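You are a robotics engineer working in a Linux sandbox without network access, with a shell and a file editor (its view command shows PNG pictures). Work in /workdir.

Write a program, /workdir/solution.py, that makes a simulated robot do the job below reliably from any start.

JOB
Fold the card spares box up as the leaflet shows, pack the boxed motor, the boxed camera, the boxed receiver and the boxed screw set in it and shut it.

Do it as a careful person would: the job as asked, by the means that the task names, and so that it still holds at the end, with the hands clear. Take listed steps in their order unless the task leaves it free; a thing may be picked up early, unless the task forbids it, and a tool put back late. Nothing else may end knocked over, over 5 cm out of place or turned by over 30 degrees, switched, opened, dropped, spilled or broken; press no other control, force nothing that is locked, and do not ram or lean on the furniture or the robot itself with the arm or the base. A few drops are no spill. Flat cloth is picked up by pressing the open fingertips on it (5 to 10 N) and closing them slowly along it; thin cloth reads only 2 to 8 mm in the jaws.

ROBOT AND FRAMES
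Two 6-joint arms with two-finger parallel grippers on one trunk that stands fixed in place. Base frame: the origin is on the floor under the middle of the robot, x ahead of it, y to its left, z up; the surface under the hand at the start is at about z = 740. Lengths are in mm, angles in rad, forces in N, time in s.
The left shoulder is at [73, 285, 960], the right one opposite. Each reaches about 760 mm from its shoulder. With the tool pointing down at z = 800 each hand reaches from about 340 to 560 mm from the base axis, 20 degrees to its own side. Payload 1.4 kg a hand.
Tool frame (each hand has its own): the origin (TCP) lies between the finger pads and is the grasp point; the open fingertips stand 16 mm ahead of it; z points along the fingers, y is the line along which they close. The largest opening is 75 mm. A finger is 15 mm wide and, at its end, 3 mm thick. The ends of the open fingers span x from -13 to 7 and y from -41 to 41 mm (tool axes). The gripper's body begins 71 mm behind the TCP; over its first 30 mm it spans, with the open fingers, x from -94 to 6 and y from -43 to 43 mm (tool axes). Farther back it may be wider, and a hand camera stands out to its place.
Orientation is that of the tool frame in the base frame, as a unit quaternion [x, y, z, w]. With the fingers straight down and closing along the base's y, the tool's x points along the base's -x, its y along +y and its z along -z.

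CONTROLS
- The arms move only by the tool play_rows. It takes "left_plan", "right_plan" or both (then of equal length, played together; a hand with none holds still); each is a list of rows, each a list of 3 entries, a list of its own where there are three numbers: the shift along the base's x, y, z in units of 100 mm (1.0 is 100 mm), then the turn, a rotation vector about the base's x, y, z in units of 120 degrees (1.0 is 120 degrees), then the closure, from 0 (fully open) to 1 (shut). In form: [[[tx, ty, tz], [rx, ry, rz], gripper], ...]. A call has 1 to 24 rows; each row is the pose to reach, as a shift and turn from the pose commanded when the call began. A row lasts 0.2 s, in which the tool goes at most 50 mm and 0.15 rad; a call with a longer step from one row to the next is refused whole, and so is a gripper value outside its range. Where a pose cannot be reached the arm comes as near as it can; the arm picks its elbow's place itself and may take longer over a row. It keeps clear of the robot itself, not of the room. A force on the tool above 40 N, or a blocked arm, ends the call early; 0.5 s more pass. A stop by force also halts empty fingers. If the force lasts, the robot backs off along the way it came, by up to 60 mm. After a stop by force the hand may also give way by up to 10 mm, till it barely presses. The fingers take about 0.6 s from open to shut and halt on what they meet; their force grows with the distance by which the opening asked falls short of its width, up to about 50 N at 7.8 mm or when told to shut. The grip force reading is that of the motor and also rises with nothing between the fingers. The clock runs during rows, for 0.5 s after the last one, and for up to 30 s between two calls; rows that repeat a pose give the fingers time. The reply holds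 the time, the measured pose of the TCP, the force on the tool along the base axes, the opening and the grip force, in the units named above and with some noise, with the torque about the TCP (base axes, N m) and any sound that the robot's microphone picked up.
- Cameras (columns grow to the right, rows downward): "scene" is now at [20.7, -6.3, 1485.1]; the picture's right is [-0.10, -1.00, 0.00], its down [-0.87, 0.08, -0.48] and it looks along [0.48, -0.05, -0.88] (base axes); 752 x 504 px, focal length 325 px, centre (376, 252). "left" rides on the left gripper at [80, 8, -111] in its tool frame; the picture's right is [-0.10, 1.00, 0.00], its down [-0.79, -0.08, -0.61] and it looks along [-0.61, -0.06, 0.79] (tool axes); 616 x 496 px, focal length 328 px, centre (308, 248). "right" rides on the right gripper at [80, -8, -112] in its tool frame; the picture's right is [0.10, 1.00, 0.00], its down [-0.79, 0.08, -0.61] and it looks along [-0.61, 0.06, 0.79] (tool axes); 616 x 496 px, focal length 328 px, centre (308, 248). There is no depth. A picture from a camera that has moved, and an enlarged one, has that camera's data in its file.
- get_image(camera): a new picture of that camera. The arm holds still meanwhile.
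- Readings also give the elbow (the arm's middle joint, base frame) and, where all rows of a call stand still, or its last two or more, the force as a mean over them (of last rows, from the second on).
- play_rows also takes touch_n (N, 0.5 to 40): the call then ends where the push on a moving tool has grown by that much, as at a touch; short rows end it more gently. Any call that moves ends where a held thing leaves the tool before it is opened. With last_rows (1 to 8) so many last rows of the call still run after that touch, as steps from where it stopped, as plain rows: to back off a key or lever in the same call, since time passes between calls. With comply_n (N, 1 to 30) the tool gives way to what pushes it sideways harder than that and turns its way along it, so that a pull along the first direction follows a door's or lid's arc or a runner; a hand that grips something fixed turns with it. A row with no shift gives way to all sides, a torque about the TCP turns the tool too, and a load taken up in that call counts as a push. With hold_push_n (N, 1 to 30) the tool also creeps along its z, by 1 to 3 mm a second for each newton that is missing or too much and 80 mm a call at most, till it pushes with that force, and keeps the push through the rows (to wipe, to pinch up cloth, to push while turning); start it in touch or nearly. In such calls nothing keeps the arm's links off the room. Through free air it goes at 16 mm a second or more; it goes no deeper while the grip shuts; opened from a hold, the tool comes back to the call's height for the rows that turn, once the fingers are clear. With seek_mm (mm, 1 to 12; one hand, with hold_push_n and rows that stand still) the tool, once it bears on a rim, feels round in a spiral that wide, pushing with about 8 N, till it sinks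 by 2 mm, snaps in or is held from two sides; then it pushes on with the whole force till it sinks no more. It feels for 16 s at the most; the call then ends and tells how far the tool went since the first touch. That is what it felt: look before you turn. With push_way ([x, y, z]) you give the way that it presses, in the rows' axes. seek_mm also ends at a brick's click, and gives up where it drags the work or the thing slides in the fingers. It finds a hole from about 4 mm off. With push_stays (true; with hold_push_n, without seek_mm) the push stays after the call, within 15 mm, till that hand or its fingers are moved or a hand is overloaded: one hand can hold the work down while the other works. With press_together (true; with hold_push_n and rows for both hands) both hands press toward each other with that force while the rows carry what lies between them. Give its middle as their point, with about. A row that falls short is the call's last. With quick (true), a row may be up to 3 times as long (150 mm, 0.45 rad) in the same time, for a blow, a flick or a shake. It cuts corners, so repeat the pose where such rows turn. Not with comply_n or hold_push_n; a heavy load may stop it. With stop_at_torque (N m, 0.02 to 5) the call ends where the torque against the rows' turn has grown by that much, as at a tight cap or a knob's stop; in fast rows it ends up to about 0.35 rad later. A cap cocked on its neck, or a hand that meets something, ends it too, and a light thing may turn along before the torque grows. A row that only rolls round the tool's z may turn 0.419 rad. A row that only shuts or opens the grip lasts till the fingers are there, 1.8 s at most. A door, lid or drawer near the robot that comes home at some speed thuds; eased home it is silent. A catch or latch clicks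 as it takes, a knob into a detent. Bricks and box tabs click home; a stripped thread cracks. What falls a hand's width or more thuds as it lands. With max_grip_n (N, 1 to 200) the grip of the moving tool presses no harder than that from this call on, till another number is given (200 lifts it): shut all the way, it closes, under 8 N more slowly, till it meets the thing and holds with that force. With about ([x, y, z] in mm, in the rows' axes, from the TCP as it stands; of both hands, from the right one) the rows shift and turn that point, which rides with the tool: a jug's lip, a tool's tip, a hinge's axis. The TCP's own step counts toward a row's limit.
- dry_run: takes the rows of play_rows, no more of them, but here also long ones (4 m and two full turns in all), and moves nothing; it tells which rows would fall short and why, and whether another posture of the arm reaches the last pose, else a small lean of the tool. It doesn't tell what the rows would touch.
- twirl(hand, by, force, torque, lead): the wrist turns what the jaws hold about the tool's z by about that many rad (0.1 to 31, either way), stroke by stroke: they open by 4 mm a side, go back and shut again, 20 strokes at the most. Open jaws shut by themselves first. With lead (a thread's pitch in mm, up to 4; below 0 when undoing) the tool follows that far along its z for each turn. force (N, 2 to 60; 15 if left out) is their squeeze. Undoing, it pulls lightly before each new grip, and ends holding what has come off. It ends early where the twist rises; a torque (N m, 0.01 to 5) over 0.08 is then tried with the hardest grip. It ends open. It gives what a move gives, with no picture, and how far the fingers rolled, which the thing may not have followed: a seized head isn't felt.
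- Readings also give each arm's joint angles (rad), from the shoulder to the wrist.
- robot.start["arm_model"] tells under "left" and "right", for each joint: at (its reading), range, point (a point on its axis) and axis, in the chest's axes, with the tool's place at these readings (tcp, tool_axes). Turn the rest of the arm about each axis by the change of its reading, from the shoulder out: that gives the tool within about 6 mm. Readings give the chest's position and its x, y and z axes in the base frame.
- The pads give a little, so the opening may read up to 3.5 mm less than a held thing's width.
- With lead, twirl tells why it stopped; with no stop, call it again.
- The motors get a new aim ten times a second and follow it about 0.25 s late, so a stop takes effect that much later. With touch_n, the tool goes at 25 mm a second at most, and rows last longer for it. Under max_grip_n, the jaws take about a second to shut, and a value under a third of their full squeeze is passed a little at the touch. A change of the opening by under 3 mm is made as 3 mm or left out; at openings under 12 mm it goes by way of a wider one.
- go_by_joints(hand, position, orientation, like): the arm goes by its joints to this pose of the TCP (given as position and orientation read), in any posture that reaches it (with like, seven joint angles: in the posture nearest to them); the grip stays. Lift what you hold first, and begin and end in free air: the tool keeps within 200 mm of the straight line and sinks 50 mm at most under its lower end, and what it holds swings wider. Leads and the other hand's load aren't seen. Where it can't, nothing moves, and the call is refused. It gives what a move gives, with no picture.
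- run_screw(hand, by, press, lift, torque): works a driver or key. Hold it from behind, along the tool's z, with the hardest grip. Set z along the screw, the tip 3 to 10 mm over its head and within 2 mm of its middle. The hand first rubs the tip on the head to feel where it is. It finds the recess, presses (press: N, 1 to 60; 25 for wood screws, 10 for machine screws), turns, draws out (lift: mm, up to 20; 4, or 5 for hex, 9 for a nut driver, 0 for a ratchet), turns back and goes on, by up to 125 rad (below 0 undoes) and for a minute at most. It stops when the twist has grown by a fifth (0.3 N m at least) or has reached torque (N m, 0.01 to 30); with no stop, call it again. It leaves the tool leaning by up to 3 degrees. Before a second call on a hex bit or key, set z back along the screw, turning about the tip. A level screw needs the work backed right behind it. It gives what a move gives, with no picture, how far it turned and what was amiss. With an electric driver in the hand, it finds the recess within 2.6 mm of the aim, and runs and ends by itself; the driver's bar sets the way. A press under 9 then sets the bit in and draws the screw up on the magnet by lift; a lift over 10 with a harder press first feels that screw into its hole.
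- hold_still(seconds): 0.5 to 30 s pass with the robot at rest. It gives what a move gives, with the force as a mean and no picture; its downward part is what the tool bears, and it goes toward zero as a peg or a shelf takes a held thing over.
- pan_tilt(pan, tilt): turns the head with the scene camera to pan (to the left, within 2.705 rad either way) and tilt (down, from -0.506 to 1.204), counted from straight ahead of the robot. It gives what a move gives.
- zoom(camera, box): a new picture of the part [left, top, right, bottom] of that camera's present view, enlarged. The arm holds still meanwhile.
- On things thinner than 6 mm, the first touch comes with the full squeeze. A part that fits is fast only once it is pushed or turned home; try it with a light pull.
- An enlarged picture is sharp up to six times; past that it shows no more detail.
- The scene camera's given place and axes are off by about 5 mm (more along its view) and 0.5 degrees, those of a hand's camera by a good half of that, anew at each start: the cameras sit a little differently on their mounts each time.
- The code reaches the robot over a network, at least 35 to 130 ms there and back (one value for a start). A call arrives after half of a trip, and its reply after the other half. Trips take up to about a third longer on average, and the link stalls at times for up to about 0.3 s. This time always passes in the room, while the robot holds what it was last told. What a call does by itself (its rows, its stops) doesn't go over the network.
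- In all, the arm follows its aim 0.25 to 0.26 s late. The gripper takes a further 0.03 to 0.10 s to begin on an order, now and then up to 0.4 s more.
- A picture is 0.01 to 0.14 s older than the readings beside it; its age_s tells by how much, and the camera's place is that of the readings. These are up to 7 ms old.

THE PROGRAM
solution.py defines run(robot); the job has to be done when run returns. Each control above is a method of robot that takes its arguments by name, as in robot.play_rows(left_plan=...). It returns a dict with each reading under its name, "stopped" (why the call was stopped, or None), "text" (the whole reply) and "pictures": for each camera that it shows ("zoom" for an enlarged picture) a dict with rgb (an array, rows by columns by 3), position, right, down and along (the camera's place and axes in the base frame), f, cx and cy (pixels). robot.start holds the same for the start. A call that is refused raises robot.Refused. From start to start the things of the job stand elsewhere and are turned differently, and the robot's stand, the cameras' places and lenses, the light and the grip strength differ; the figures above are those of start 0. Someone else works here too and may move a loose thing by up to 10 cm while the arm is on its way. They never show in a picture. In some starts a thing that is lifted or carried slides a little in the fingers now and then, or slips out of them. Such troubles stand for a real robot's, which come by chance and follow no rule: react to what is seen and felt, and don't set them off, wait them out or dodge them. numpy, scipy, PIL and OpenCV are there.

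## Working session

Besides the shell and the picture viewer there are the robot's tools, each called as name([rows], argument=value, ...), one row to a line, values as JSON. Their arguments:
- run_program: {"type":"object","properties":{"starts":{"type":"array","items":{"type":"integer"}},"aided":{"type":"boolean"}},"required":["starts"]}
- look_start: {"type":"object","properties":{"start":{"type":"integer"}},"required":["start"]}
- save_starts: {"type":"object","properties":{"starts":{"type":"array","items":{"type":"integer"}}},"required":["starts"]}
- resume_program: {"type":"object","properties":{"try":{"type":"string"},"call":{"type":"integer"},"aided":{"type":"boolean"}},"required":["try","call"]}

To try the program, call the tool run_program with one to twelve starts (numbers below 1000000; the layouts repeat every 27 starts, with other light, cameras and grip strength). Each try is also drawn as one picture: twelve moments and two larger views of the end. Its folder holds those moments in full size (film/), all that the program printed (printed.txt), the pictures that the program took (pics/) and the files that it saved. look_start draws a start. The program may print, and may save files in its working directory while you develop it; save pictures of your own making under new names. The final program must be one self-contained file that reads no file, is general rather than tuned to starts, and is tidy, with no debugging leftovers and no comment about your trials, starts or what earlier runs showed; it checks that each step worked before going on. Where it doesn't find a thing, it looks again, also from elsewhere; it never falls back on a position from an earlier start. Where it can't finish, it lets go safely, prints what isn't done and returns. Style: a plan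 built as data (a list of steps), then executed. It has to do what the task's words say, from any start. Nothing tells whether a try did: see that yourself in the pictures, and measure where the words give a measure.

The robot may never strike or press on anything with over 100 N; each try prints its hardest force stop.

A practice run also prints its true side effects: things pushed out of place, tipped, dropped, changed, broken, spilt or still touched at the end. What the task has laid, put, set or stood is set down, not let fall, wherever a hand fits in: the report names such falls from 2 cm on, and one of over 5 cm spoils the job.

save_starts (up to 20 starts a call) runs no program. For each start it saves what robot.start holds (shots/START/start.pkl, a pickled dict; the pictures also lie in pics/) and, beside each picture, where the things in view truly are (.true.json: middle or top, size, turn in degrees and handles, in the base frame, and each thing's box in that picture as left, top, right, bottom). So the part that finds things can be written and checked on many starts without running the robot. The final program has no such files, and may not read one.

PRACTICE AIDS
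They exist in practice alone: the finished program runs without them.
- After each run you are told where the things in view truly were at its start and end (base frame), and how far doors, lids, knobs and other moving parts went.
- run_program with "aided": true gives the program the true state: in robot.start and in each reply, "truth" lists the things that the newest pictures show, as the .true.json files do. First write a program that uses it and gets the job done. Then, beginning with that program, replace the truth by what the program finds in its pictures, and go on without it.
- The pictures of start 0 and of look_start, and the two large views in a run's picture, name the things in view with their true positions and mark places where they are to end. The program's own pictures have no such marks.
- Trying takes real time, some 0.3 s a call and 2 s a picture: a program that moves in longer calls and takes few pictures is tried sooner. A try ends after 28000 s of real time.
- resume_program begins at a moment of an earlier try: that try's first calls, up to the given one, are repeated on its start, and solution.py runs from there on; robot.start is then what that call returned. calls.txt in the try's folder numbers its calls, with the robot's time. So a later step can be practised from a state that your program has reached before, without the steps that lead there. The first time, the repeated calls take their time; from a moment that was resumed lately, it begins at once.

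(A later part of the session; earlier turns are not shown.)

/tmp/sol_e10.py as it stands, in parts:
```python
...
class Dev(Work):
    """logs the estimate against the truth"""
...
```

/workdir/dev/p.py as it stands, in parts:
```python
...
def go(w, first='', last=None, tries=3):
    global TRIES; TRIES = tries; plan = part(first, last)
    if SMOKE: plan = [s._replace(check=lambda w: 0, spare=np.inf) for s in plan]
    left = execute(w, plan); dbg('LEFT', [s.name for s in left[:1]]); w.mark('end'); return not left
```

```bash
cd /workdir; cat src/60_pack.py; cat src/25_box.py
```

```text
# ---------------------------------------------------------------- packing

# What the fingers have to keep clear of, as (u, v, length, width): the walls, and all behind the back ears.
WALLS = [(-73, 0, 8, 196), (0, 97, 150, 5), (0, -97, 150, 5), (170, 0, 200, 196)]


def leaning(part, away):
    height, lean = (part.size[2] - 20, 44) if part.on_end() else (10, 28)
    return vec(*part.middle, part.level + height + 0.25 * away), ry(rad(away)) @ rz(part.heading) @ rx(rad(lean)) @ frame(-Z, -Y)


def jaws_on(work, part, opening, height=0.0):
    """The right hand's pose on a part; close to the robot's body it leans away from that."""
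    away = next((away for away in range(0, 28, 2) if work.rig.arm["right"].body_gap(*leaning(part, away)) > BODY_ROOM), 28)
    return lifted((*leaning(part, away), opening), height)


def drawn_out(work, part):
    """The part slid so far from the robot's body that the jaws lie flat on it."""
    lack = BODY_ROOM + 1 - work.rig.arm["right"].body_gap(*leaning(part, 0))
    return part._replace(middle=part.middle + vec(max(0.0, lack), 0))


def obstacles(work, name):
    walls = [Part(work.box.at(u, v, 0)[:2], work.box.heading, (length, width, 48)) for u, v, length, width in WALLS]
    return walls + work.others(name)


def room(box, part):
    """How far a part lies within that stretch of the box's floor which the wings and the tuck leave free."""
    u, v, w = ((part.corners() - box.at(0, 0, 0)) @ box.R).T
    return min(u.min() + 55, 66 - u.max(), 80 - np.abs(v).max(), 46 - w.max())


def choose_grasp(work, name):
    """The part as the jaws should take it, and their opening."""
    arm, level = work.rig.arm["right"], work.parts[name].level
    things = [thing for thing in obstacles(work, name) if thing.level + thing.size[2] > level + 5]

    def merit(grasp):
        part, opening = grasp
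        fingers = part.spots([side * (opening / 2 + out) for side in (-1, 1) for out in (0, 5)], np.linspace(-18, 12, 4))
        tip, R, _ = jaws_on(work, part, 0)
        reach = min(slack(arm.joints(tip + height * Z, R)) for height in (0, 56))
        free = min(4, *(thing.gap(fingers) for thing in things)) + 0.15 * min(arm.body_gap(tip, R) - BODY_ROOM, 0)
        return (free + 200 * min(reach - 0.05, 0) - 0.4 * part.size[1] * part.on_end() - 2 * part.heading ** 2
                + 0.15 * (opening - 1.5 * part.size[0]) - 10 * abs(R[2, 1]))

    sides = [work.parts[name].turned(quarters) for quarters in (-1, 0, 1)]
    best = max(((part, min(FULL_OPENING, part.size[0] + spare)) for part in sides for spare in (24, 12)), key=merit)
    if merit(best) < (-25 if best[0].on_end() else -10):
        raise Failed("the fingers cannot get at the " + name)
    return best


def choose_place(work, name, size):
    """The part at its place in the box, or as near to that as the others leave room for it and the fingers."""
    box, things = work.box, obstacles(work, name)

    def placed(shift):
        return Part(box.at(*(PARTS[name].place + shift), 0)[:2], box.heading, size)

    def merit(shift):
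        part = placed(shift)
        spots = part.spots(np.linspace(-1, 1, 5) * (size[0] / 2 + 11), np.linspace(-1, 1, 5) * size[1] / 2)
        return min(4, room(box, part) - 3, *(thing.gap(spots) for thing in things)) - 0.03 * norm(shift)

    return placed(max((vec(u, v) for u in range(-63, 64, 3) for v in range(-96, 97, 6)), key=merit))


def find_part(work, name):
    """Look for a part from the head, then from the right hand, over the tray and beside the box."""
    rig = work.rig
    if work.sight([name, *(other for other in PARTS if other != name)]):
        return
    for spot in (work.tray.at(0, 0, 0), work.box.at(-20, -90, 0)):
        pose = viewpoint(rig.arm["right"], spot, 95, 0, 0)
        if pose:
            rig.travel({"right": pose})
            if work.sight([name], work.hand_view(spot[None], 170)):
                return
    raise Failed("the %s is not to be seen" % name)


def pick_up(work, name):
    """Take a part that has just been seen, unless it has been moved meanwhile, and lift it a little; the part as it is held."""
    rig = work.rig
    for first in (True, False):
        part, opening = choose_grasp(work, name)
        approach(rig, {"right": jaws_on(work, part, opening, 40)}, TABLE + 90)
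        if not first or work.still_there(name):
            break
        let_up(rig, ["right"], 60)
        park(rig, ["right"])
        find_part(work, name)
    work.handled.add(name)
    rig.move({"right": [jaws_on(work, part, opening)]}, 40)
    rig.move({"right": [jaws_on(work, part, 0.0)]}, rest=7, max_grip_n=18)
    check_grip(rig, "right", name, 14, opening - 4)
    part = drawn_out(work, part)
    rig.move({"right": [jaws_on(work, part, 0.0, height) for height in (0, 0, 0, 8)]}, 25, rest=1)
    return part


def set_down(rig, name, pose):
    rig.move({"right": [lifted(pose, -3)]}, 35, rest=1)
    check_grip(rig, "right", name, 14, 60)
    pose = (*pose[:2], rig.arm["right"].width + 14)
    rig.move({"right": [lifted(pose, -3)]}, rest=3, max_grip_n=200)
    rig.move({"right": [lifted(pose, 67)]}, 80)


def lay_down(work, name):
    """Take a part that stands on end to a free spot of the tray, and tip it there so far that it settles on a long face."""
    part = pick_up(work, name)

    def merit(spot):
        return min([70, *(other.gap(spot) for other in work.others(name))]) - 0.05 * abs(spot[0] - 330)

    spot = max((work.tray.at(u, v, 0)[:2] for u in (-40, 0, 40) for v in (-45, 0, 30)), key=merit)
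    tilt, R = rad(48), jaws_on(work, Part(spot, 0.0, part.size), 0.0)[1]
    tipped = vec(*spot, PART_LEVEL + 2 + (part.size[2] - 20) * np.cos(tilt) + part.size[1] / 2 * np.sin(tilt)), rx(-tilt) @ R, 0.0
    work.rig.move({"right": [jaws_on(work, part, 0.0, 56), lifted(tipped, 56)]}, 100, rest=1)
    set_down(work.rig, name, tipped)
    del work.parts[name]
    park(work.rig, ["right"])


def pack(work, name):
    """Carry a part low over the wall and set it down on the box's floor."""
    box = work.box
    work.finished.discard(name)
    find_part(work, name)
    if work.parts[name].on_end():
        lay_down(work, name)
        find_part(work, name)
    part = pick_up(work, name)
    there = choose_place(work, name, part.size)
    way = [part, there]
    if room(box, part._replace(level=PART_LEVEL)) < -25:
        way.insert(1, there._replace(middle=box.at(min((there.middle - box.middle) @ box.R[:2, 0], 10), -135, 0)[:2]))
    work.rig.move({"right": [jaws_on(work, stage, 0.0, 56) for stage in way]}, 100, rest=1)
    set_down(work.rig, name, jaws_on(work, there, 0.0))
    work.parts[name] = there
    work.finished.add(name)


# ---------------------------------------------------------------- the box
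# Box coordinates: u from the front wall toward the lid, v to the left, w up from the table.

CARD = 3.0
HINGE_LEVEL = 1.5


def both_halves(half):
    return half + [(u, -v) for u, v in half[::-1]]


# Panel: (panel that it hangs on, middle of its crease, way out from the crease, outline when flat).
PANELS = {
    "base": (None, (0, 0), (1, 0), both_halves([(76.5, 96.5), (-76.5, 96.5)])),
    "front wall": ("base", (-76.5, 0), (-1, 0), both_halves([(-76.5, 98.3), (-121.7, 98.3)])),
    "wall top": ("front wall", (-121.7, 0), (-1, 0), both_halves([(-121.7, 94.4), (-128.6, 94.4)])),
    "inner wall": ("wall top", (-128.6, 0), (-1, 0), both_halves(
        [(-128.6, 94.1), (-172.4, 91.4), (-172.4, 71), (-175.4, 69.5), (-175.4, 37.5), (-172.4, 36)])),
    "back wall": ("base", (76.5, 0), (1, 0), both_halves([(122.7, 97.2), (76.5, 97.2)])),
    "lid": ("back wall", (122.7, 0), (1, 0), both_halves([(265.3, 93.2), (122.7, 93.2)])),
    "tuck": ("lid", (265.3, 0), (1, 0), both_halves([(303, 76.3), (265.3, 87.6)])),
}
for _hand, _s in SIDE.items():
    for _name, _parent, (_u, _v), (_du, _dv), _outline in [
        ("side", "base", (0, 96.5), (0, 1), [(73.3, 96.5), (73.3, 142.1), (-73.3, 142.1), (-73.3, 96.5)]),
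        ("front ear", _hand + " side", (-73.3, 120), (-1, 0),
         [(-73.3, 100.2), (-73.3, 140.3), (-112.5, 140.3), (-132.7, 130.3), (-132.7, 100.2)]),
        ("back ear", _hand + " side", (73.3, 120), (1, 0),
         [(126.2, 100.2), (126.2, 130.3), (106.5, 140.3), (73.3, 140.3), (73.3, 100.2)]),
        ("wing", "lid", (207, 91.5), (0, 1), [(260, 91.5), (245, 129.8), (169.3, 129.8), (152, 120.8), (139, 111),
                                             (130, 100), (127.5, 91.5)]),
    ]:
        PANELS[_hand + " " + _name] = (_parent, (_u, _s * _v), (_du, _s * _dv),
                                      [(u, _s * v) for u, v in _outline][::int(_s)])


FLAPS = [panel for panel in PANELS if panel != "base"]


class Box:
    """Where the box lies, and by how many degrees each crease is folded."""

    def __init__(self, middle, heading, folds=None, pitch=0.0):
        self.middle, self.heading, self.pitch = np.array(middle, float), heading, pitch
        self.folds = dict(folds or dict.fromkeys(FLAPS, 0.0))
        self.R = rz(heading)
        base, foot = self.R @ ry(-rad(pitch)), vec(-78, 0, 0)
        self.placings = {"base": (base, vec(*middle, TABLE) + (self.R - base) @ foot)}

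    @classmethod
    def of(cls, numbers):
        return cls(numbers[:2], rad(numbers[2]), dict(zip(FLAPS, numbers[4:])), numbers[3])

    def numbers(self):
        return vec(*self.middle, deg(self.heading), self.pitch, *(self.folds[panel] for panel in FLAPS))

    def folded(self, panel, angle):
        return Box(self.middle, self.heading, {**self.folds, panel: angle}, self.pitch)

    def moved(self, middle, heading):
        return Box(middle, heading, self.folds, self.pitch)

    def pitched(self, angle):
        """The box tipped forward over the foot of its front wall."""
        return Box(self.middle, self.heading, self.folds, angle)

    def placing(self, panel):
        """Turn and shift that take a panel's flat coordinates to where it is."""
        if panel not in self.placings:
            parent, crease, (du, dv), _ = PANELS[panel]
            R, p = self.placing(parent)
            turned = R @ expm(vec(dv, -du, 0) * rad(self.folds[panel]))
            self.placings[panel] = turned, p + (R - turned) @ vec(*crease, HINGE_LEVEL)
        return self.placings[panel]

    def at(self, u, v, w, panel="base"):
        R, p = self.placing(panel)
        return p + R @ vec(u, v, w)

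    def crease(self, panel):
        """A panel's own frame: its crease's middle, the way out, the crease's axis, and its inner face's normal."""
        R, p = self.placing(panel)
        out = vec(*PANELS[panel][2], 0)
        return p + R @ vec(*PANELS[panel][1], HINGE_LEVEL), R @ out, R @ np.cross(out, Z), R[:, 2]

    def pinch(self, panel, along, radius, skew, side):
        """Pose of fingers that hold a panel by its faces; skew leans the hand along the crease."""
        middle, out, axis, _ = self.crease(panel)
        return middle + along * axis + radius * out, frame(-np.cos(rad(skew)) * out - np.sin(rad(skew)) * axis, side * axis)



class Tray:
    """The square tray that holds the parts."""

    HALF = 100.0

    def __init__(self, middle, heading):
        self.middle, self.heading = np.array(middle, float), heading

    def at(self, u, v, w):
        return vec(*self.middle, TABLE) + rz(self.heading) @ vec(u, v, w)

    def gap(self, point):
        """How far a point is from the tray, seen from above."""
        return norm(np.maximum(np.abs(rz(-self.heading) @ (point - self.at(0, 0, 0)))[:2] - self.HALF, 0))

    def left_rim(self):
        return max(self.at(u, v, 0)[1] for u in (-self.HALF, self.HALF) for v in (-self.HALF, self.HALF))
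```

```bash
cd /workdir; cat dev/e3.py dev/go dev/x.py; ls runs | tail -20; ls runs/084_start232 runs/084_start236 | head -40; ls keep/084/084_start236/pics | wc -l
```

```text
SEE = ['shut', 'leant', 'low', 'lay the lid']
def experiment(rig, st):
    go(Dev(rig, st))
#!/bin/bash
# go EXP [RUN TAG]...: build with helpers and smoke test (LAY="0 2 10" for layouts)
cd /workdir; cat dev/x.py dev/p.py $1 > /tmp/e.py; shift; dev/b.sh /tmp/e.py "$@" && python3 dev/smoke.py $LAY
SMOKE = False; SEE = False
def truth_pose(T, n):
    b = T['card spares box']; hd = rad(b['yaw'] + 90)
    for k in ('front wall', 'back wall'):
        if k in T and T[k]['n'] == n:
            a = T[k]['axis']; h = np.arctan2(a[1], a[0]) + np.pi / 2; h += np.pi * np.round((hd - h) / np.pi); hd = (hd + 2 * h) / 3; break
    return vec(*b['centre'][:2]), hd
def tname(k): return k.replace('lid wing', 'wing').replace('lid flap', 'tuck').replace('lid tuck', 'tuck')
ABBR = {k: {'inner wall': 'in', 'wall top': 'top', 'front wall': 'F', 'back wall': 'B', 'left side': 'L', 'right side': 'R', 'lid': 'lid', 'tuck': 'tk'}.get(k) or ''.join(w[0] for w in k.split()) for k in FLAPS}
class Dev(Work):
    """logs the estimate against the truth"""
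    def __init__(s, rig, st):
        s.rig = rig; s.box = s.seen = s.tray = s.grasp = s.off = None; s.slip, s.parts, s.finished = np.zeros(3), {}, set()
        s.turn = 0.; s.pivot = vec(364, 94); s.step = ''; s.handled = set()
        if st:
            s.box = s.seen = Box(st['middle'], st['angle'], {k: st['folds'][k] for k in FLAPS}, st.get('pitch', 0.))
            for k in ('grasp', 'turn', 'pivot', 'off', 'slip', 'finished'):
                if k in st: setattr(s, k, st[k])
            if 'finished' not in st and s.box.folds['wall top'] > 65: s.finished.add('click')
            s.parts = {k: Part(*v) for k, v in st.get('parts', {}).items()}
            s.tray = Tray(st['tray'], st['tray_heading'])
    def mine(s, p): return s.pivot + s.off + rz(s.turn)[:2, :2] @ (vec(*p[:2]) - s.pivot)
    def mark(s, tag):
        s.step = tag
        if s.box and s.tray: mark(s.rig, tag, middle=s.box.middle, angle=s.box.heading, folds=s.box.folds, pitch=s.box.pitch, off=s.off, grasp=s.grasp, turn=s.turn, pivot=s.pivot, tray=s.tray.middle, tray_heading=s.tray.heading, slip=s.slip, finished=s.finished, parts={k: tuple(v) for k, v in s.parts.items()})
    def loc(s, h):
        p, R = s.rig.arm[h].pose(); b = s.box; z = b.R.T @ R[:, 2]
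        return '%s %s l%.0f,%.0f o%.1f F%s' % (h[0].upper(), np.round(b.R.T @ (p - b.at(0, 0, 0))).astype(int), deg(np.arctan2(-z[0], -z[2])), deg(np.arctan2(-z[1], -z[2])), s.rig.arm[h].width, np.round(b.R.T @ s.rig.arm[h].force).astype(int))
    def note(s, tag): SPY.expected = s.box; SPY.tag = tag; SPY.step = s.step
    def see(s, tag=''):
        if SMOKE: return
        hands = ' '.join(s.loc(h) for h in HANDS if s.rig.arm[h].pose()[0][2] < 960)
        if SEE is True or SEE and any(k in s.step for k in SEE):
            s.note(tag); s.rig.overview([box_corners(s.box)[0] + d for d in (vec(30, 30, 0), vec(-30, -30, 0))]); SPY.show('  ' + tag); _OUT[-1] += ' | ' + hands
        else: dbg('    .', SPY.n, tag, hands)
    def still_there(s, name):
        if SMOKE: return True
        s.note('peek ' + name); ok = Work.still_there(s, name)
        if not ok: dbg('   MOVED?', name, 'true shift', s.mine(SPY.T[name]['centre']) - s.parts[name].middle if s.off is not None else '')
        return ok
    def look(s, held=False, others=None):
        if SMOKE: s.seen = s.box; return
        if s.off is None and 'card spares box' in SPY.T:
            s.pivot, hd = truth_pose(SPY.T, SPY.T['card spares box']['n']); s.off = s.box.middle - s.pivot; s.turn = s.box.heading - hd; t = SPY.T['order tray']
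            dbg('blank', s.box.middle, float(deg(s.box.heading)), 'off', s.off, float(deg(s.turn)), 'tray', s.tray.middle, s.tray.middle - s.mine(t['centre']))
        s.note('held' if held else 'look'); n0 = len(SPY.cams); s.match = 0.
        try: Work.look(s, held, others)
        finally:
            T = SPY.T; b = s.box; true = None; line = ''
            if s.off is not None:
                t = T['card spares box']; m, hd = truth_pose(T, SPY.n); hd += s.turn
                fresh = {tname(k): t['now'] for k, t in T.items() if 'now' in t and t['n'] == SPY.n}
                pitch = deg(np.arcsin(np.clip((t['centre'][2] - 741.3) / 78, -1, 1))); pitch = max(pitch, 0) if t['tilt'] > 1 and held else 0
                true = Box(s.mine(m) + 78 * (1 - np.cos(rad(pitch))) * vec(np.cos(hd), np.sin(hd)), hd, {**b.folds, **fresh}, pitch)
                SPY.cams[n0]['truth'] = (true.middle, true.heading, true.folds, true.pitch, set(fresh))
                e = b.numbers() - true.numbers(); line = 'err %.0f,%.0f,%.1f ' % tuple(e[:3]) + ('p%.0f/%.0f ' % (b.pitch, true.pitch)) * held
            dbg(SPY.n, 'HELD' if held else 'LOOK', '%d,%d,%d' % tuple(b.numbers()[:3]), 'm%.2f' % s.match + '*' * (len(SPY.cams) - n0 - 1), line +
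                ' '.join('%s=%.0f' % (ABBR[k], (true or b).folds[k]) + ('(%.0f!)' % b.folds[k] if true and abs(true.folds[k] - b.folds[k]) > (12 if k in FRONT[1:] else 5) else '') for k in FLAPS))
    def sight(s, names, view=None):
        if SMOKE:
            for k in names:
                t = SMOKE.T[k]; l, w, h = PARTS[k].size
                if k not in s.finished: s.parts[k] = Part(vec(*t['centre'][:2]), rad(t['yaw'] + 90), (w, l, h))
            return True
        s.note('sight'); ok = Work.sight(s, names, view); k = names[0]; line = ''
        if ok:
            p = s.parts[k]; line = 'uv %s hd %.0f size %s' % ((p.middle - s.box.middle) @ s.box.R[:2, :2], deg(p.heading - s.box.heading), p.size)
            if s.off is not None and k in SPY.T: t = SPY.T[k]; line += ' err %s %.0f z %d tilt %d' % (p.middle - s.mine(t['centre']), (deg(p.heading - s.turn) - t['yaw'] + 45) % 90 - 45, t['centre'][2], t['tilt'])
        dbg('   sight', k, ok, '%.2f' % s.score * (len(names) == 1), line)
        return ok
083_start220
083_start221
083_start222
083_start223
083_start224
083_start225
083_start226
083_start227
084_start228
084_start229
084_start230
084_start231
084_start232
084_start233
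084_start234
084_start235
084_start236
084_start237
084_start238
084_start239
runs/084_start232:
calls.txt
film
film.png
pics
printed.txt
solution.py

runs/084_start236:
calls.txt
film
film.png
pics
printed.txt
solution.py
138
```

```bash
cd /workdir; cat src/55_lid.py
```

```text
# A lid that stays farther over than this by itself has its tuck in.
AJAR = 155.0
LID_HELD = 62.0
LOWERED = [{"lid": LID_HELD + more} for more in (-10, 2, 8)]


def firm_ear(work, hand):
    """Hook a back ear forward and squeeze it against its side, so that it stays clear of the back wall."""
    rig, box, s = work.rig, work.box, SIDE[hand]
    spot = box.at(-35, -50 * s, CARD)
    holder = standing(rig.arm[OTHER[hand]], spot, box.R @ (-s * Y), 25)
    press_down(rig, {OTHER[hand]: contact(spot, holder, (0, 0, 0), 0.0)}, 12)
    lean = max(5.0, 1.25 * reaching_lean(rig.arm[hand], box.at(110, 96 * s, 0)))
    R = box.R @ ry(-rad(lean)) @ frame(-Z, -X)

    def jaws(u, opening, inward):
        return box.at(u + 6 + 31 * np.tan(rad(lean)), (96.5 - inward) * s, 16), R, opening

    approach(rig, {hand: lifted(jaws(104, 44.0, 7), 6)})
    rig.move({hand: [jaws(42, 44.0, 7)]}, 50, rest=1)
    rig.move({hand: [jaws(42, 13.0, 0)]}, rest=5)
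    work.see("ear")
    rig.move({hand: [jaws(42, 44.0, 0), jaws(42, 44.0, 0), jaws(85, 44.0, 7)]}, 60)
    let_up(rig, HANDS, 60)
    work.box = box.folded(hand + " back ear", 88)


def handle(work, box, push=0.0):
    """The right hand's pose on the front wall.

    work.grasp is its place along the wall, its lean and its height; work.slip how far it was seen to be off that.
    """
    along, lean, height = work.grasp
    box = box.moved(box.middle + box.R[:2, :2] @ work.slip[:2], box.heading + work.slip[2])
    return box.at(-73, along, height), box.placing("base")[0] @ rx(rad(lean)) @ frame(-Z, -Y), 0.0, -push * Z


def take_box(work, grasp):
    rig, work.slip = work.rig, np.zeros(3)
    work.grasp = (*grasp[:2], 37) if work.finished & set(PARTS) else grasp
    pose = (*handle(work, work.box)[:2], 40.0)
    approach(rig, {"right": lifted(pose, 58 - work.grasp[2])})
    rig.move({"right": [pose]}, 50)
    rig.move({"right": [(*pose[:2], 0.0)]}, rest=4)
    check_grip(rig, "right", "front wall", 5.0, 13.0)


def carry_box(work, place, pitch=0.0):
    path = way_to(work.box, *work.place(place))
    work.box = path[-1].pitched(pitch)
    work.rig.move({"right": [lifted(handle(work, box.pitched(2)), 3) for box in path] + [handle(work, work.box, 4)]}, 50, rest=2)


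def leave_box(work, place=None):
    park(work.rig, ["left"])
    if place:
        carry_box(work, place)
    let_go(work, "right", 40.0, 30)


def bring_box(work, grasp, place, pitch=0.0):
    """Take the box by its front wall, carry it to a place and see that it has got there."""
    work.grasp, work.slip = grasp, np.zeros(3)
    if slack(work.rig.arm["right"].joints(*handle(work, work.box)[:2])) < 0.05:
        take_box(work, (-12, 30, 17))
        leave_box(work, "middle")
        work.look()
    take_box(work, grasp)
    for _ in range(2):
        carry_box(work, place, pitch)
        meant = work.box
        work.look(held=True)
        work.slip += vec(*(meant.middle - work.box.middle) @ work.box.R[:2, :2], meant.heading - work.box.heading)
        if nearness(work.box, *work.place(place)) >= 0:
            break


def take_flap(work, panel, grip, slope, width=38.0):
    """Pinch a flap with the left hand; the closing jaws bend it up to slope."""
    rig, box = work.rig, work.box
    along, radius, skew, side = grip
    start, depth = box.folds[panel], width - radius
    slope = max(slope, start + 20)
    _, out, _, normal = box.folded(panel, slope).crease(panel)
    R = box.folded(panel, slope).pinch(panel, *grip)[1]

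    def jaws(angle, opening=None, back=0.0):
        edge = box.folded(panel, angle).pinch(panel, along, width + back, skew, side)[0]
        opening = depth * np.tan(rad(slope - angle)) + CARD if opening is None else opening
        return edge - depth * out + (opening - CARD) / 2 * normal, R, opening

    approach(rig, {"left": jaws(start, 46.0, 32)}, max(SAFE_HEIGHT, jaws(start)[0][2] + 25))
    rig.move({"left": [jaws(start, 46.0, 2)]}, 40, rest=1)
    work.see("under " + panel)
    midway = jaws((start + slope) / 2)
    rig.move({"left": [(*midway[:2], 34.0)]}, 30, rest=1)
    rig.move({"left": [(*midway[:2], 0.0)]}, rest=5)
    check_grip(rig, "left", panel)
    work.box = box.folded(panel, slope)


def bend(work, panel, grip, *stages):
    """Lead the pinched flap through stages of (its own angle, the back wall's, the lid's); the right hand lays the box flat."""
    box = work.box
    knots = np.array([(box.folds[panel], box.folds["back wall"], box.folds["lid"], box.pitch), *[(*s, 0) for s in stages]], float)
    steps = np.concatenate([np.linspace(a, b, 2 + int(np.abs(b - a).max() / 8)) for a, b in zip(knots, knots[1:])])
    boxes = [box.folded(panel, a).folded("back wall", b).folded("lid", c).pitched(d) for a, b, c, d in steps]
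    pinches = [(*b.pinch(panel, *grip), 0.0, b.crease("lid")[1] - 2 * Z * (b.folds["back wall"] < 6)) for b in boxes]
    work.rig.move({"left": pinches, "right": [handle(work, b, 5) for b in boxes]}, 70, rest=2)
    work.box = boxes[-1]


def raise_lid(work, place, pitch, edge, then=None):
    """With the box tipped, put a finger under the lid's left edge; level the box and push back wall and lid upright."""
    bring_box(work, (-42, 41, 17), place, max(0.0, pitch - work.box.folds["back wall"] / 3))
    rig, box = work.rig, work.box

    def pin(there, force, gap=0.0):
        slope = rad(there.pitch + there.folds["back wall"] + there.folds["lid"])
        point = there.at(190, edge, -gap, "lid")
        R = box.R @ rz(rad(14)) @ rx(-rad(np.interp(point[2] - TABLE, (55, 80), (43, 48)))) @ frame(-Z, -Y)
        normal = there.crease("lid")[3]
        spot = (FINGER_EDGE, 6.5 * min(1, 2 * slope) * np.sign(R[:, 1] @ -box.R[:, 0]), -30)
        return contact(point, R, spot, 0.0, force * normal)

    def state(pitch, back, lid):
        return box.pitched(pitch).folded("back wall", back).folded("lid", lid)

    under = pin(box, 0, 14)
    approach(rig, {"left": (under[0] + 37 * box.R[:, 1], *under[1:3])}, under[0][2] + 60)
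    rig.move({"left": [under]}, 40)
    work.see("under")
    back, lid = box.folds["back wall"], box.folds["lid"]
    stages = [(box, 0.3), (state(box.pitch / 2, back / 2 + 14, lid + 2), 2.9),
              (state(0, max(32, back + box.pitch), lid + 3), 2.6)]
    rig.move({"left": [pin(*stage) for stage in stages], "right": [handle(work, b, 5) for b, _ in stages]}, 30)
    work.see("32")
    rising = [pin(state(0, back, lid + 3), 2.3) for back in (45, 60, 75, 90)]
    rig.move({"left": rising + [pin(state(0, 90, 22), 3.5)]}, 60, rest=2)
    work.see("upright")
    rig.wait(5)
    rig.move({"left": [pin(state(0, back, 10), force) for back, force in ((80, 1), (65, 0.5), (48, 0), (35, 0))]}, 60)
    pose = rig.goal("left")
    rig.move({"left": [(pose[0] + 37 * box.R[:, 1], *pose[1:3])]}, 80)
    work.box = state(0, 43, lid + 1)
    leave_box(work, then)


def fold_flap(work, panel, grasp, grip, slope, end, times, stays, then=None):
    folds = work.box.folds
    bring_box(work, grasp, panel, 0.46 * max(0.0, 14 - folds["back wall"] - 0.6 * folds["lid"]))
    take_flap(work, panel, grip, slope)
    work.see("taken")
    bend(work, panel, grip, (80, 3, 1))
    for _ in range(times):
        bend(work, panel, grip, (100, 2, 0), (end, 2, 0))
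        if times > 1:
            work.rig.wait(10)
    work.see("far")
    bend(work, panel, grip, (100, 3, 1), (stays, 8, 3))
    let_go(work, "left", 36.0, 24)
    leave_box(work, then)


def touching(box, panel, u, v, R, gap=0.0):
    """Where the shut fingertips are over (u, v) of a panel's outer face when some part of the fingers touches it."""
    turn, _ = box.placing(panel)
    hull = np.array([(x, y * (3 + 0.12 * z + 0.0016 * z * z), -z) for z in range(0, 60, 3) for x in (6, -6 - 0.93 * z)
                     for y in (-1, 1)], float) @ R.T @ turn
    outline = np.array(PANELS[panel][3], np.float32)
    over = [cv2.pointPolygonTest(outline, (u + du, v + dv), False) >= 0 for du, dv, _ in hull]
    return box.at(u, v, -hull[over, 2].max() - gap, panel)


def lid_angle(work):
    return work.box.folds["back wall"] + work.box.folds["lid"]


def lid_at(box, lid, tuck=None):
    return box.folded("back wall", 90).folded("lid", lid).folded("tuck", box.folds["tuck"] if tuck is None else tuck)


def lean_lid(work):
    """Hold the box by its front wall and push the back wall upright and the lid a third of the way over."""
    bring_box(work, (-60, 56, 37), "shutting")
    rig, box = work.rig, work.box
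    back, lid = box.folds["back wall"], box.folds["lid"]
    outmost, end = np.interp(lid, (8, 25), (248, 185)), max(30, lid + 14)

    def pin(back, lid, force=0.0, down=0.0, gap=0.0):
        there, total = box.folded("back wall", back).folded("lid", lid), back + lid
        lean, spot = np.interp(total, (40, 60, 95, 148), (44, 48, 48, 33)), np.interp(back, (48, 88), (218, outmost))
        R = box.R @ rz(rad(np.interp(total, (80, 112), (14, 0)))) @ rx(-rad(lean)) @ frame(-Z, -Y)
        _, out, _, normal = there.crease("lid")
        return touching(there, "lid", spot, np.interp(total, (70, 105), (68, 45)), R, gap), R, 0.0, force * normal - down * out

    behind = pin(back, lid, gap=12)
    approach(rig, {"left": (behind[0] + 50 * box.R[:, 1], *behind[1:3])}, behind[0][2] + 50)
    rig.move({"left": [behind]}, 50)
    rig.move({"left": [pin(back, lid, 0.2), pin(60, lid + 2, 0.8), pin(75, lid + 4, 1.2), pin(90, lid + 5, 1.7),
                       pin(90, end - 9, 2.3, 0.5), pin(90, end, 2.0, 1.2)]}, 50, rest=1)
    work.finished.add("closing")
    work.see("120")
    let_go(work, "right", 24.0, 45)
    work.box = lid_at(box, end - 2)


def on_lid(box, lid, down, forward=0.0, rise=0.0):
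    """The left hand's open fingertips on the lid, one at its crease: the hand's slope sets the lid's."""
    there = lid_at(box, lid)
    R = there.placing("lid")[0] @ ry(np.pi) @ rx(-rad(np.interp(lid, (62, 80), (37, 30)))) @ frame(-Z, Y)
    return contact(there.at(168.5, 4, 0, "lid") + rise * Z, R, (FINGER_EDGE, 0, 0), FULL_OPENING, box.R @ vec(-forward, 0, -down))


def lower_lid(work):
    """The right hand draws the lid down with a fingertip on either side of its edge; then the left one holds it there."""
    rig, box = work.rig, work.box
    start = lid_angle(work) - 90

    def astride(lid, force=0.0, gap=0.0):
        back = np.interp(lid - start, (0, 20), (box.folds["back wall"], 90))
        there = box.folded("back wall", back).folded("lid", lid + 90 - back)
        turn = box.R @ ry(-rad(np.interp(lid, (28, 66), (-2, 9))))
        half = np.interp(lid - start, (5, 15), (15, 11))
        point = there.at(np.interp(lid, (28, 55), (265, 259)) + half, -34, 0, "tuck") + half * turn[:, 0] + gap * Z
        return contact(point, turn @ rx(rad(44)) @ frame(-Z, -Y), (FINGER_EDGE, 0, 0), 2 * half, force * there.crease("tuck")[3])

    approach(rig, {"right": astride(start, 0, 22)[:3]}, astride(start, 0, 26)[0][2])
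    work.see("above")
    rig.move({"right": [astride(start), astride(start + 5, 1.5)]}, 30, rest=1)
    work.see("astride")
    rig.move({"left": [lifted(drawn_back(rig.goal("left"), 25), 15)]}, 60)
    rig.move({"right": [astride(lid, 1.5) for lid in np.linspace(start + 5, LID_HELD - 4, 5)]}, 40)
    work.see("alone")
    work.box = lid_at(box, LID_HELD - 4)
    work.look(held=True, others=LOWERED)
    box = box.moved(work.box.middle, work.box.heading)
    rig.move({"right": [astride(LID_HELD - 4, 1.5)]}, 30)
    rig.travel({"left": lifted(on_lid(box, 80, 0), 90)})
    rig.move({"left": [on_lid(box, LID_HELD, 0, rise=18)]}, 80)
    rig.move({"left": [on_lid(box, LID_HELD, force) for force in (0, 0, 1.5, 3, 4.5)]}, 30, rest=1)
    work.see("backed")
    rig.move({"right": [astride(LID_HELD - 4, 0, 16)]}, 40)
    work.box = lid_at(box, LID_HELD)
    work.see("held")


def tuck_in(work):
    """Lead the tuck's edge in over the front wall with the flat of a finger, and shut the lid past it."""
    rig, box = work.rig, work.box
    rise = np.clip((rig.arm["left"].pose()[0] - on_lid(box, LID_HELD, 0)[0])[2], -4, 5)
    arc = [(-98, 85, 0, 0), (-88, 84, 0, 0.3), (-83, 77, 3, 1.8), (-77, 71.5, 7, 2.8), (-70, 67.5, 11, 3.7), (-62, 65, 15, 4.8)]

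    def paddle(u, w, lean, push, lift=0.0):
        R = box.R @ ry(-rad(lean)) @ rx(rad(38)) @ frame(-Z, -Y)
        return box.at(u, 8, w), R, 0.0, box.R @ vec(push, 0, lift)

    def reached():
        return (rig.arm["right"].pose()[0] - box.at(0, 0, 0)) @ box.R[:, 0]

    rig.move({"right": [paddle(-100, 118, 0, 0), paddle(-104, 92, 0, 0)]}, 50)
    work.see("before")
    for extra in (1.0, 1.3, 1.6):
        try:
            rig.move({"left": [on_lid(box, LID_HELD, 4.5 + 0.5 * extra * push, 0.8 * extra * push, rise) for *_, push in arc],
                      "right": [paddle(u, w, lean, extra * push) for u, w, lean, push in arc]}, 20, rest=2)
        except Stopped:
            pass
        work.see("sweep")
        if reached() > -68:
            break
        rig.move({"left": [on_lid(box, LID_HELD, 6, 1, rise)], "right": [paddle(-100, 72, 4, 0)]}, 40)
    else:
        raise Failed("the tuck did not go in behind the front wall")
    rig.move({"left": [on_lid(box, 68, 9, 5, rise / 2), on_lid(box, 76, 14, 6), on_lid(box, 83, 18, 5)],
              "right": [paddle(-63, 62, 17, 5.2, 1), paddle(-65, 60, 20, 5.5, 1.9), paddle(-70, 58, 23, 4.5, 1.6)]}, 15, rest=2)
    work.see("in")
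    free = paddle(-82, 64, 25, 0)
    rig.move({"left": [on_lid(box, 83, 18, 1), on_lid(box, 83, 18)], "right": [free, drawn_back(free, 30)]}, 30)
    work.see("off")


def press_lid(work):
    rig, box = work.rig, work.box
    rig.move({"left": [on_lid(box, 89, 18)]}, 15, rest=2)
    work.see("home")
    rig.wait(15)
    let_up(rig, HANDS, 80)
    work.box = lid_at(box, 92, 85)


def lay_lid_back(work):
    """Push the lid back down to the table, which takes the bend out of its crease."""
    bring_box(work, (-60, 56, 37), "second raise")
    rig, box = work.rig, work.box

    def finger(back, lid, gap=0.0):
        there = box.folded("back wall", back).folded("lid", lid)
        R = box.R @ ry(-rad(np.interp(back + lid, (10, 100), (25, 60)))) @ frame(-Z, Y)
        return there.at(175, 45, CARD + gap, "lid"), R, 0.0, -1.5 * there.crease("lid")[3] * (gap == 0)

    back, lid = box.folds["back wall"], box.folds["lid"]
    before = finger(back, lid, 12)
    approach(rig, {"left": drawn_back(before, 70)})
    rig.move({"left": [before]}, 60)
    rig.move({"left": [finger(back * share, lid) for share in np.linspace(1, 0, 5)] + [finger(0, 6)]}, 40, rest=5)
    work.see("back")
    let_up(rig, ["left"], 90)
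    work.box = box.folded("back wall", 4).folded("lid", 8)
    leave_box(work)


def press_home(work):
    """Press on the front wall over both tabs, which seats them fully; the hands lean so that the inner wall bears it."""
    rig, box = work.rig, work.box
    slopes = {hand: box.R @ ry(rad(10)) @ rx(-s * rad(29)) @ frame(-Z, s * Y) for hand, s in SIDE.items()}
    press_down(rig, {hand: (box.at(-72, 62 * s, 49), slopes[hand], 6.0) for hand, s in SIDE.items()}, 20)
    rig.wait(3)
    work.see("pressed")
    let_up(rig, HANDS, 60)


def shut_lid(work):
    if lid_angle(work) > AJAR:
        approach(work.rig, {"left": on_lid(work.box, 85, 0, rise=25)})
    else:
        lean_lid(work)
        work.look(held=True)
        work.mark("leant")
        lower_lid(work)
        work.mark("low")
        tuck_in(work)
    press_lid(work)
```

```bash
cd /workdir; grep -n "^def \|^[A-Z_]* = " src/50_fold.py; sed -n '/^def raise_front/,/^def firm_ear/p' src/50_fold.py; cat runs/084_start236/printed.txt; cat runs/084_start232/printed.txt
```

```text
5:SAFE_HEIGHT = TABLE + 120
6:FINGER_EDGE = 6.0
9:def contact(point, R, offset, opening, push=NO_PUSH):
14:def lifted(pose, height):
18:def drawn_back(pose, distance):
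22:def pushing(pose, push):
26:def reaching_lean(arm, point):
31:def standing(arm, point, side=None, lean=0.0, camera=None):
43:def off_body(arm, point, R):
49:def overhead(arm, pose, height):
57:def approach(rig, goals, height=SAFE_HEIGHT):
64:def press_down(rig, poses, force):
70:def let_up(rig, hands, height=30.0):
75:def check_grip(rig, hand, thing, least=1.0, most=6.0):
80:def hold_pose(box, hand, u, v, lean=22.0, turn=0.0):
87:def turned_about(pose, pivot, turn):
94:SIDE_GRIPS = {"right side": (0, 22, 33, 1), "left side": (20, 20, -28, -1)}
97:def lay_blank(work):
143:def prise_sides(work):
193:def swing(work, hand, panel, grip, angles, down=3.0):
199:def take_hold(work, hand, panel, grip, angle, opening=30.0):
208:def scoop(work, hand, panel, grip, width, slope=40.0):
230:def withdraw(rig, hand, poses, speed=80):
240:def let_go(work, hand, opening=30.0, distance=50.0):
247:def way_to(box, middle, heading):
252:def nearness(box, middle, heading):
257:def fold_side(work, panel, place):
274:def carry_by_side(work, panel, grip, place):
281:def set_back(work, place):
294:def leading_spot(R, normal, depth, opening=0.0):
304:def fold_ear(work, hand, end):
334:def rolled(box, front, top, inner):
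338:def raise_front(work):
380:def straighten_sides(work):
399:def roll_front(work):
def raise_front(work):
    """Tip the box by its right side, put a finger under the front flap, and push the flap up and over."""
    rig, box = work.rig, work.box
    grip, angle = (15, 26, 10, 1), box.folds["right side"]

    def pin(folds, spot, depth, lean, push):
        R = box.R @ rx(-rad(lean)) @ frame(-Z, -Y)
        point = rolled(box, *folds).at(*spot, 0, "inner wall")
        edge = (FINGER_EDGE * np.cos(rad(min(sum(folds), 90))), (3 + 0.12 * depth) * min(1, sum(folds) / 45), -depth)
        return contact(point, R, edge * vec(1, np.sign(R[:, 1] @ box.R[:, 0]), 1), 0.0, box.R @ vec(*push))

    take_hold(work, "right", "right side", grip, angle)
    held = rig.goal("right")
    rig.move({"right": [turned_about(held, box.at(270, 0, 0), box.R[:, 1] * rad(8))]}, 40)
    under = pin((11, 4, 4), (-155, 83), 14, 38, (0, 0, 0))
    approach(rig, {"left": (under[0] + box.R @ vec(0, 45, 8), *under[1:])})
    rig.move({"left": [lifted(under, 8), under]}, 40)
    work.see("under")
    rig.move({"right": [turned_about(held, box.at(270, 0, 0), box.R[:, 1] * rad(2))]}, 30)
    let_go(work, "right")
    box = box.moved(box.middle - box.R[:2, :2] @ vec(4, 6), box.heading)
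    work.see("rests")
    hold = hold_pose(box, "right", 10, -25, 27, 10)
    approach(rig, {"right": lifted(hold, 30)})
    rig.move({"right": [lifted(hold, 12)] + [pushing(hold, -20 * share * Z) for share in np.linspace(0, 1, 8)],
              "left": [under] + [pushing(under, box.R @ vec(0, -4, 2) * share) for share in np.linspace(0.3, 1, 8)]}, 30)
    work.see("held")
    rig.move({"left": [pin((20, 8, 8), (-155, 92.5), 18, 38, (1.5, -4, 5)),
                       pin((35, 10, 10), (-158, 92.5), 24, 38, (3.5, -3, 4))]}, 40)
    work.see("35")
    rig.move({"left": [pin((50, 10, 10), (-162, 92.5), 26, 38, (5, -1.5, 2.5)),
                       pin((70, 10, 10), (-162, 72), 0, 35, (5.5, 0, 0))]}, 40)
    work.see("70")
    rig.move({"left": [pin((88, 15, 15), (-162, 70), 0, 30, (8, 0, -3)),
                       pin((90, 30, 30), (-162, 70), 0, 25, (7, 0, -9))]}, 40, rest=3)
    work.see("over")
    rig.move({"left": [pin((75, 35, 35), (-162, 70), 0, 25, (3, 0, -5)), pin((45, 20, 20), (-162, 70), 0, 25, (0, 0, 0)),
                       pin((30, 20, 20), (-175, 80), 0, 25, (0, 0, 0))]}, 60)
    let_up(rig, HANDS, 60)
    work.box = rolled(box, 50, 1, 1)


def straighten_sides(work):
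    """Push both sides upright from outside."""
    rig, box = work.rig, work.box

    def finger(hand, angle, force):
        s, panel = SIDE[hand], hand + " side"
        point = box.folded(panel, angle).at(-10, 130 * s, 0, panel)
        R = standing(rig.arm[hand], point, box.R @ (s * Y), 30)
        normal = box.folded(panel, angle).crease(panel)[3]
        return contact(point, R, leading_spot(R, normal, 10), 0.0, force * normal)

    approach(rig, {hand: finger(hand, 55, 0)[:3] for hand in HANDS})
    rig.move({hand: [finger(hand, 80, 1), finger(hand, 95, 3)] for hand in HANDS}, 25, rest=12)
    work.see("upright")
    rig.move({hand: [finger(hand, 62, 0)] for hand in HANDS}, 30)
    let_up(rig, HANDS, 60)
    work.box = box.folded("left side", 85).folded("right side", 85)


def roll_front(work):
    """Push the inner wall over with one finger, squeeze it against the front wall, and press its tabs into the slots."""
    rig, box = work.rig, work.box

    def finger(folds, opening, push, gap=0.0):
        total = sum(folds)
        R = box.R @ ry(rad(np.interp(total, (55, 100), (7, -4)))) @ rx(-rad(33)) @ frame(-Z, Y)
        far = np.sign(R[:, 1] @ box.R[:, 0])
        edge = np.interp(total, (60, 90), (1, 0))
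        spot = (FINGER_EDGE, far * (opening / 2 + np.interp(total, (60, 90, 170, 190), (4.5, 3, 3, 0))), -13 * edge)
        point = rolled(box, *folds).at(-163 - 9.4 * edge, 25, -gap, "inner wall")
        return contact(point, R, spot, opening, box.R @ vec(push[0], 0, push[1]))

    def clamp(u, lean, opening, down, twist=0.0):
        return box.at(u, 24, 17), box.R @ ry(rad(lean)) @ rx(-rad(33)) @ frame(-Z, Y), opening, box.R @ vec(-twist, 0, -down)

    start = [box.folds[panel] for panel in ("front wall", "wall top", "inner wall")]
    if start[1] + start[2] < 70:
        path = [finger(start, 4, (0, 0), 12), finger(start, 4, (0, 0)), finger((70, 2, 1), 24, (1, 0)),
                finger((88, 5, 3), 50, (2.5, 0)), finger((91, 14, 8), 50, (6, -2)), finger((91, 35, 9), 50, (4.2, -4.2)),
                finger((90, 55, 12), 50, (2.4, -5.6)), finger((90, 70, 20), 50, (0.5, -7)),
                finger((90, 78, 35), 48, (-1, -6.5)), finger((90, 82, 50), 37, (-1, -5.5))]
    else:
        path = [lifted(clamp(-80, 0, 75.0, 0), 11), lifted(clamp(-60, 0, 75.0, 0), 19),
                pushing(lifted(clamp(-41, 0, 75.0, 0), 28), 3 * box.R[:, 0]),
                pushing(lifted(clamp(-56, -2, 44.0, 0), 30), 3 * box.R[:, 0]),
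                finger((90, 62, 58), 44, (1, -3)), finger((90, 75, 60), 37, (-1, -5.5))]
    holder = {"right": hold_pose(box, "right", 45, -50, 30, 5)}
    rig.heard.clear()
    press_down(rig, holder, 20)
    approach(rig, {"left": path[0][:3]})
    rig.move({"left": path[1:4]}, 40, rest=1)
    work.see("113")
    rig.move({"left": path[4:] + [finger((90, 82, 65), 29, (-1, -4.5))]}, 25, rest=2)
    work.see("237")
    rig.move({"left": [clamp(-68, -2, 31.0, 1)]}, 25)
    rig.move({"left": [clamp(-68, -2, 0.0, 0)]}, rest=3)
    check_grip(rig, "left", "rolled wall", 7.0, 26.0)
    for _ in range(3):
        work.see("shut")
        rig.move({"left": [clamp(-75, -2, 0.0, 0), clamp(-75, -14, 0.0, -2, -3)]}, 25, rest=2)
        work.see("back")
        rig.move({"left": [clamp(-75, -2, 0.0, 0)]}, 25, rest=1)
        work.see("again")
        let_up(rig, ["right"], 60)
        park(rig, ["right"])
        rig.move({"left": [clamp(-75, 1, 0.0, 8, 2), clamp(-75, 7, 0.0, 13, 6), clamp(-75, 14, 0.0, 16, 9)]}, 20, rest=3)
        work.see("leant")
        rig.move({"left": [clamp(-75, 12, 0.0, 8, 5), clamp(-75, 9, 0.0, 2, 1)]}, 60)
        if "click" in rig.heard:
            break
        rig.move({"left": [clamp(-75, -2, 0.0, 1)]}, 30)
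        press_down(rig, holder, 20)
    locked = "click" in rig.heard
    if locked:
        work.finished.add("click")
    free = lifted(clamp(-75, 8, 36.0, 0), 5) if locked else clamp(-75, -2, FULL_OPENING, 0)
    withdraw(rig, "left", [(*free[:2], 0.0), free, free, free, drawn_back(free, 50 if locked else 75)])
    work.box = rolled(box, 90, 80, 100) if locked else rolled(box, 50, 54, 58)
    let_up(rig, ["right"], 0 if locked else 60)
The box is folded, packed and shut.
Not done: pack the boxed camera; pack the boxed receiver; pack the boxed screw set; shut the lid; press the front wall home
```

```bash
cd /workdir; export OMP_NUM_THREADS=1 OPENBLAS_NUM_THREADS=1; cat dev/m.py; ls keep/084/084_start236/pics | grep png | tr '\n' ' '; echo; sed -n 245,290p keep/084/084_start236/calls.txt | cut -c1-170; cat dev/oo; cat dev/q.py
```

```text
#!/usr/bin/env python3
"""montage: m.py RUN cols width names..."""
import sys, glob
from PIL import Image, ImageDraw
run=(glob.glob('/workdir/runs/'+sys.argv[1]) or [None])[0] or sorted(glob.glob('/workdir/runs/%s*'%('' if sys.argv[1]=='last' else sys.argv[1])),key=lambda p:int(p.split('/')[-1].split('_')[0]))[-1]
cols=int(sys.argv[2]); w=int(sys.argv[3]); fs=[]
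for n in sys.argv[4:] or ['*']:
    if n.startswith('f'): fs+=sorted(glob.glob(run+'/film/%s*.png'%n[1:]))
    elif '-' in n and n[0].isdigit():
        a,b=map(int,n.split('-')); fs+=[f for f in sorted(glob.glob(run+'/pics/*.png')) if a<=int(f.split('/')[-1].split('_')[0])<=b]
    elif n.isdigit(): fs+=sorted(glob.glob(run+'/pics/%03d_*.png'%int(n)))
    elif n.startswith('/'): fs+=sorted(glob.glob(run+n))
    else: fs+=[f for f in sorted(glob.glob(run+'/pics/*%s*.png'%n)) if '/000_' not in f]
ims=[Image.open(f).convert('RGB') for f in fs]
h=int(w*min(i.height/i.width for i in ims))
W=Image.new('RGB',(w*cols,h*((len(ims)+cols-1)//cols)))
for k,(f,i) in enumerate(zip(fs,ims)):
    s=min(w/i.width,h/i.height); i=i.resize((int(i.width*s),int(i.height*s)),Image.LANCZOS)
    d=ImageDraw.Draw(i); t=f.split('/')[-1][:-4]; d.rectangle([0,0,6*len(t)+4,12],fill='black'); d.text((2,0),t,fill='yellow')
    W.paste(i,((k%cols)*w,(k//cols)*h))
W.save('/workdir/pics/m.png'); print(run,len(ims),W.size)
000_left.png 000_right.png 000_scene.png 002_zoom.png 003_zoom.png 004_zoom.png 007_left.png 009_left.png 012_left.png 014_left.png 017_left.png 019_left.png 022_left.png 024_left.png 027_zoom.png 030_right.png 032_right.png 035_right.png 037_right.png 040_right.png 042_right.png 045_right.png 047_right.png 051_zoom.png 054_zoom.png 065_zoom.png 075_zoom.png 112_zoom.png 133_zoom.png 148_zoom.png 164_zoom.png 178_zoom.png 193_zoom.png 219_zoom.png 228_zoom.png 250_zoom.png 264_zoom.png 278_zoom.png 286_zoom.png 301_zoom.png 308_zoom.png 326_zoom.png 334_zoom.png 355_zoom.png 363_zoom.png 384_zoom.png 392_zoom.png 407_zoom.png 408_zoom.png 413_right.png 422_zoom.png 423_zoom.png 424_zoom.png 428_right.png 438_zoom.png 439_zoom.png 440_zoom.png 444_right.png 454_zoom.png 455_zoom.png 456_zoom.png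 460_right.png 469_zoom.png 470_zoom.png 478_zoom.png 487_zoom.png 494_zoom.png 510_zoom.png 518_zoom.png 
245 607.8 s play_rows
246 609.8 s play_rows
247 611.4 s play_rows
248 613.8 s play_rows
249 617.6 s play_rows
250 623.1 s hold_still
251 626.1 s play_rows
252 627.3 s play_rows
253 632.1 s play_rows
254 633.1 s play_rows
255 635.5 s play_rows
256 639.5 s play_rows
257 639.6 s zoom
258 641.0 s play_rows
259 644.8 s play_rows
260 646.8 s play_rows
261 648.4 s play_rows
262 650.3 s play_rows
263 654.1 s play_rows
264 654.2 s zoom
265 655.7 s play_rows
266 658.8 s play_rows
267 660.8 s play_rows
268 662.4 s play_rows
269 663.6 s play_rows
270 665.6 s play_rows
271 669.6 s play_rows
272 672.0 s play_rows
273 674.8 s play_rows
274 675.6 s play_rows
275 678.0 s play_rows
276 681.0 s play_rows
277 685.6 s play_rows
278 686.6 s play_rows
279 689.0 s play_rows
280 692.8 s play_rows
281 692.9 s zoom
282 694.5 s play_rows
283 698.5 s play_rows
284 700.5 s play_rows
285 701.7 s play_rows
286 703.5 s play_rows
287 707.5 s play_rows
288 707.5 s zoom
289 709.3 s play_rows
290 712.3 s play_rows
#!/bin/bash
# oo RUN [from-pattern] : compact out.txt
cd /workdir; d=runs/$1; [ -d $d ] || d=$(ls -d runs/$1* | tail -1)
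sed -n "/${2:-.}/,\$p" $d/out.txt | grep -v "^    [.] ${ALL:+XX}" | sed 's/^MARK/M/; s/| box/|/; s/ call [0-9]*$//; s/approached as far as the arm can: //' | python3 -c "
import sys,re
last={}
for l in sys.stdin:
    l=l.rstrip()
    def f(m):
        k,v=m.group(1),float(m.group(2)); o=last.get(k)
        if o is not None and abs(o-v)<2.5: return ''
        last[k]=v; return m.group(0)
    print(re.sub(r' +',' ',re.sub(r'\b([A-Za-z]+)=(-?[\d.]+)(?![\d(]) ?',f,l))[:${3:-200}])"
"""q.py RUN a b hand: joints per call"""
import sys
exec(open('/workdir/dev/ds.py').read())
L=pickle.load(open(sorted(glob.glob('/workdir/runs/%s*'%sys.argv[1]))[-1]+'/log.pkl','rb')); h={'l':'left','r':'right'}[sys.argv[4]]
for r in L['log']:
    if int(sys.argv[2])<=r['n']<=int(sys.argv[3]) and 'left_position' in r:
        q=np.delete(np.array(r[h+'_joint angles']),2); p,R=chain(h,q)[:2]
        print(r['n'],'t%.1f'%r['t'],'tcp',p.round().astype(int),'z',R[:,2].round(2).tolist(),'q',deg(q).round().astype(int),'w',r[h+'_width'],r[h+'_finger_force'],'F',np.round(r[h+'_force']).astype(int))
```

```bash
cd /workdir; export OMP_NUM_THREADS=1 OPENBLAS_NUM_THREADS=1; cat > dev/e3q.py <<'EOF'
SEE = []
def experiment(rig, st):
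    go(Dev(rig, st))
EOF
LAY="232 236" dev/go dev/e3q.py 2>&1 | tail -20; cat dev/p.py; cat dev/b.sh; ls dev
```

```text
lag right fold_side:left side:one side up 232:-135 236:-129 (2) turn 23 j3 9
limit left j3 fold_side:right side:folding 232:2 (1) [367.  28. 864.]
parts left fold_side:right side:folding 232:6 (1) 
lag right fold_ear:left front ear 232:-102 (1) turn 15 j1 7
hands fold_ear:left back ear 232:11 236:14 (2) finger/body
lag right raise_front 232:-136 236:-134 (2) turn 22 j3 9
lag right roll_front 232:-136 236:-135 (2) turn 22 j3 9
plate right aim fold_flap:right wing 236:6 232:6 (2) pitchlink
hands fold_flap:right wing 232:2 236:2 (2) cam/motor
hands shut_lid 236:14 232:14 (2) finger/body
hands aim shut_lid 232:3 236:3 (2) finger/finger
hands aim press_home 236:10 232:15 (2) finger/finger
lag right press_home 232:-106 236:-98 (2) turn 18 j1 8
tub left raise_front 236:16 (1) motor
lag left roll_front 236:-102 (1) turn 22 j3 12
smoke done 382 calls 4000 rows
def part(first='', last=None):
    names = [s.name for s in PLAN]; a = [i for i, n in enumerate(names) if first in n][0]; b = [i for i, n in enumerate(names) if last in n][0] if last else 99
    return PLAN[a:b + 1]
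def go(w, first='', last=None, tries=3):
    global TRIES; TRIES = tries; plan = part(first, last)
    if SMOKE: plan = [s._replace(check=lambda w: 0, spare=np.inf) for s in plan]
    left = execute(w, plan); dbg('LEFT', [s.name for s in left[:1]]); w.mark('end'); return not left
#!/bin/bash
# b.sh EXP.py [RUN TAG]...
cd /workdir; e=$1; shift
{ cat src/*.py dev/dbg.py
python3 - "$@" <<'P'
import pickle,zlib,base64,glob,sys
A=[a for a in sys.argv[1:] if a]; S=[]
for run,tag in zip(A[::2],A[1::2]):
    r=(glob.glob('runs/'+run) or sorted(glob.glob('runs/%s*'%run)))[-1]; s=dict(pickle.load(open(r+'/log.pkl','rb'))['states'][tag],tag=tag)
    S.append(base64.b64encode(zlib.compress(pickle.dumps(s))).decode()); print('resume',r[5:],s['n'],file=sys.stderr)
print('STATES = %r; STATE = STATES[0] if STATES else None'%S)
P
cat $e; } > solution.py
python3 -c "import solution"
a1.py
a2.py
a3.py
a4.py
a5.py
a6.py
b.sh
bx.py
c1.py
c2.py
cal.pkl
dbg.py
ds.py
e1.py
e10.py
e11.py
e12.py
e2.py
e3.py
e3q.py
e4.py
e5.py
e6.py
e7.py
e8.py
e9.py
ends.py
errors.pkl
errs.py
final.py
go
kin.py
lib.py
low.py
m.py
mk.sh
o
off.py
oo
p.py
plan.py
q.py
scan.py
sh
smoke.py
tr.py
tray.py
u1.py
util.py
v.py
v1.py
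v2.py
v3.py
w1.py
w2.py
w3.py
x.py
```

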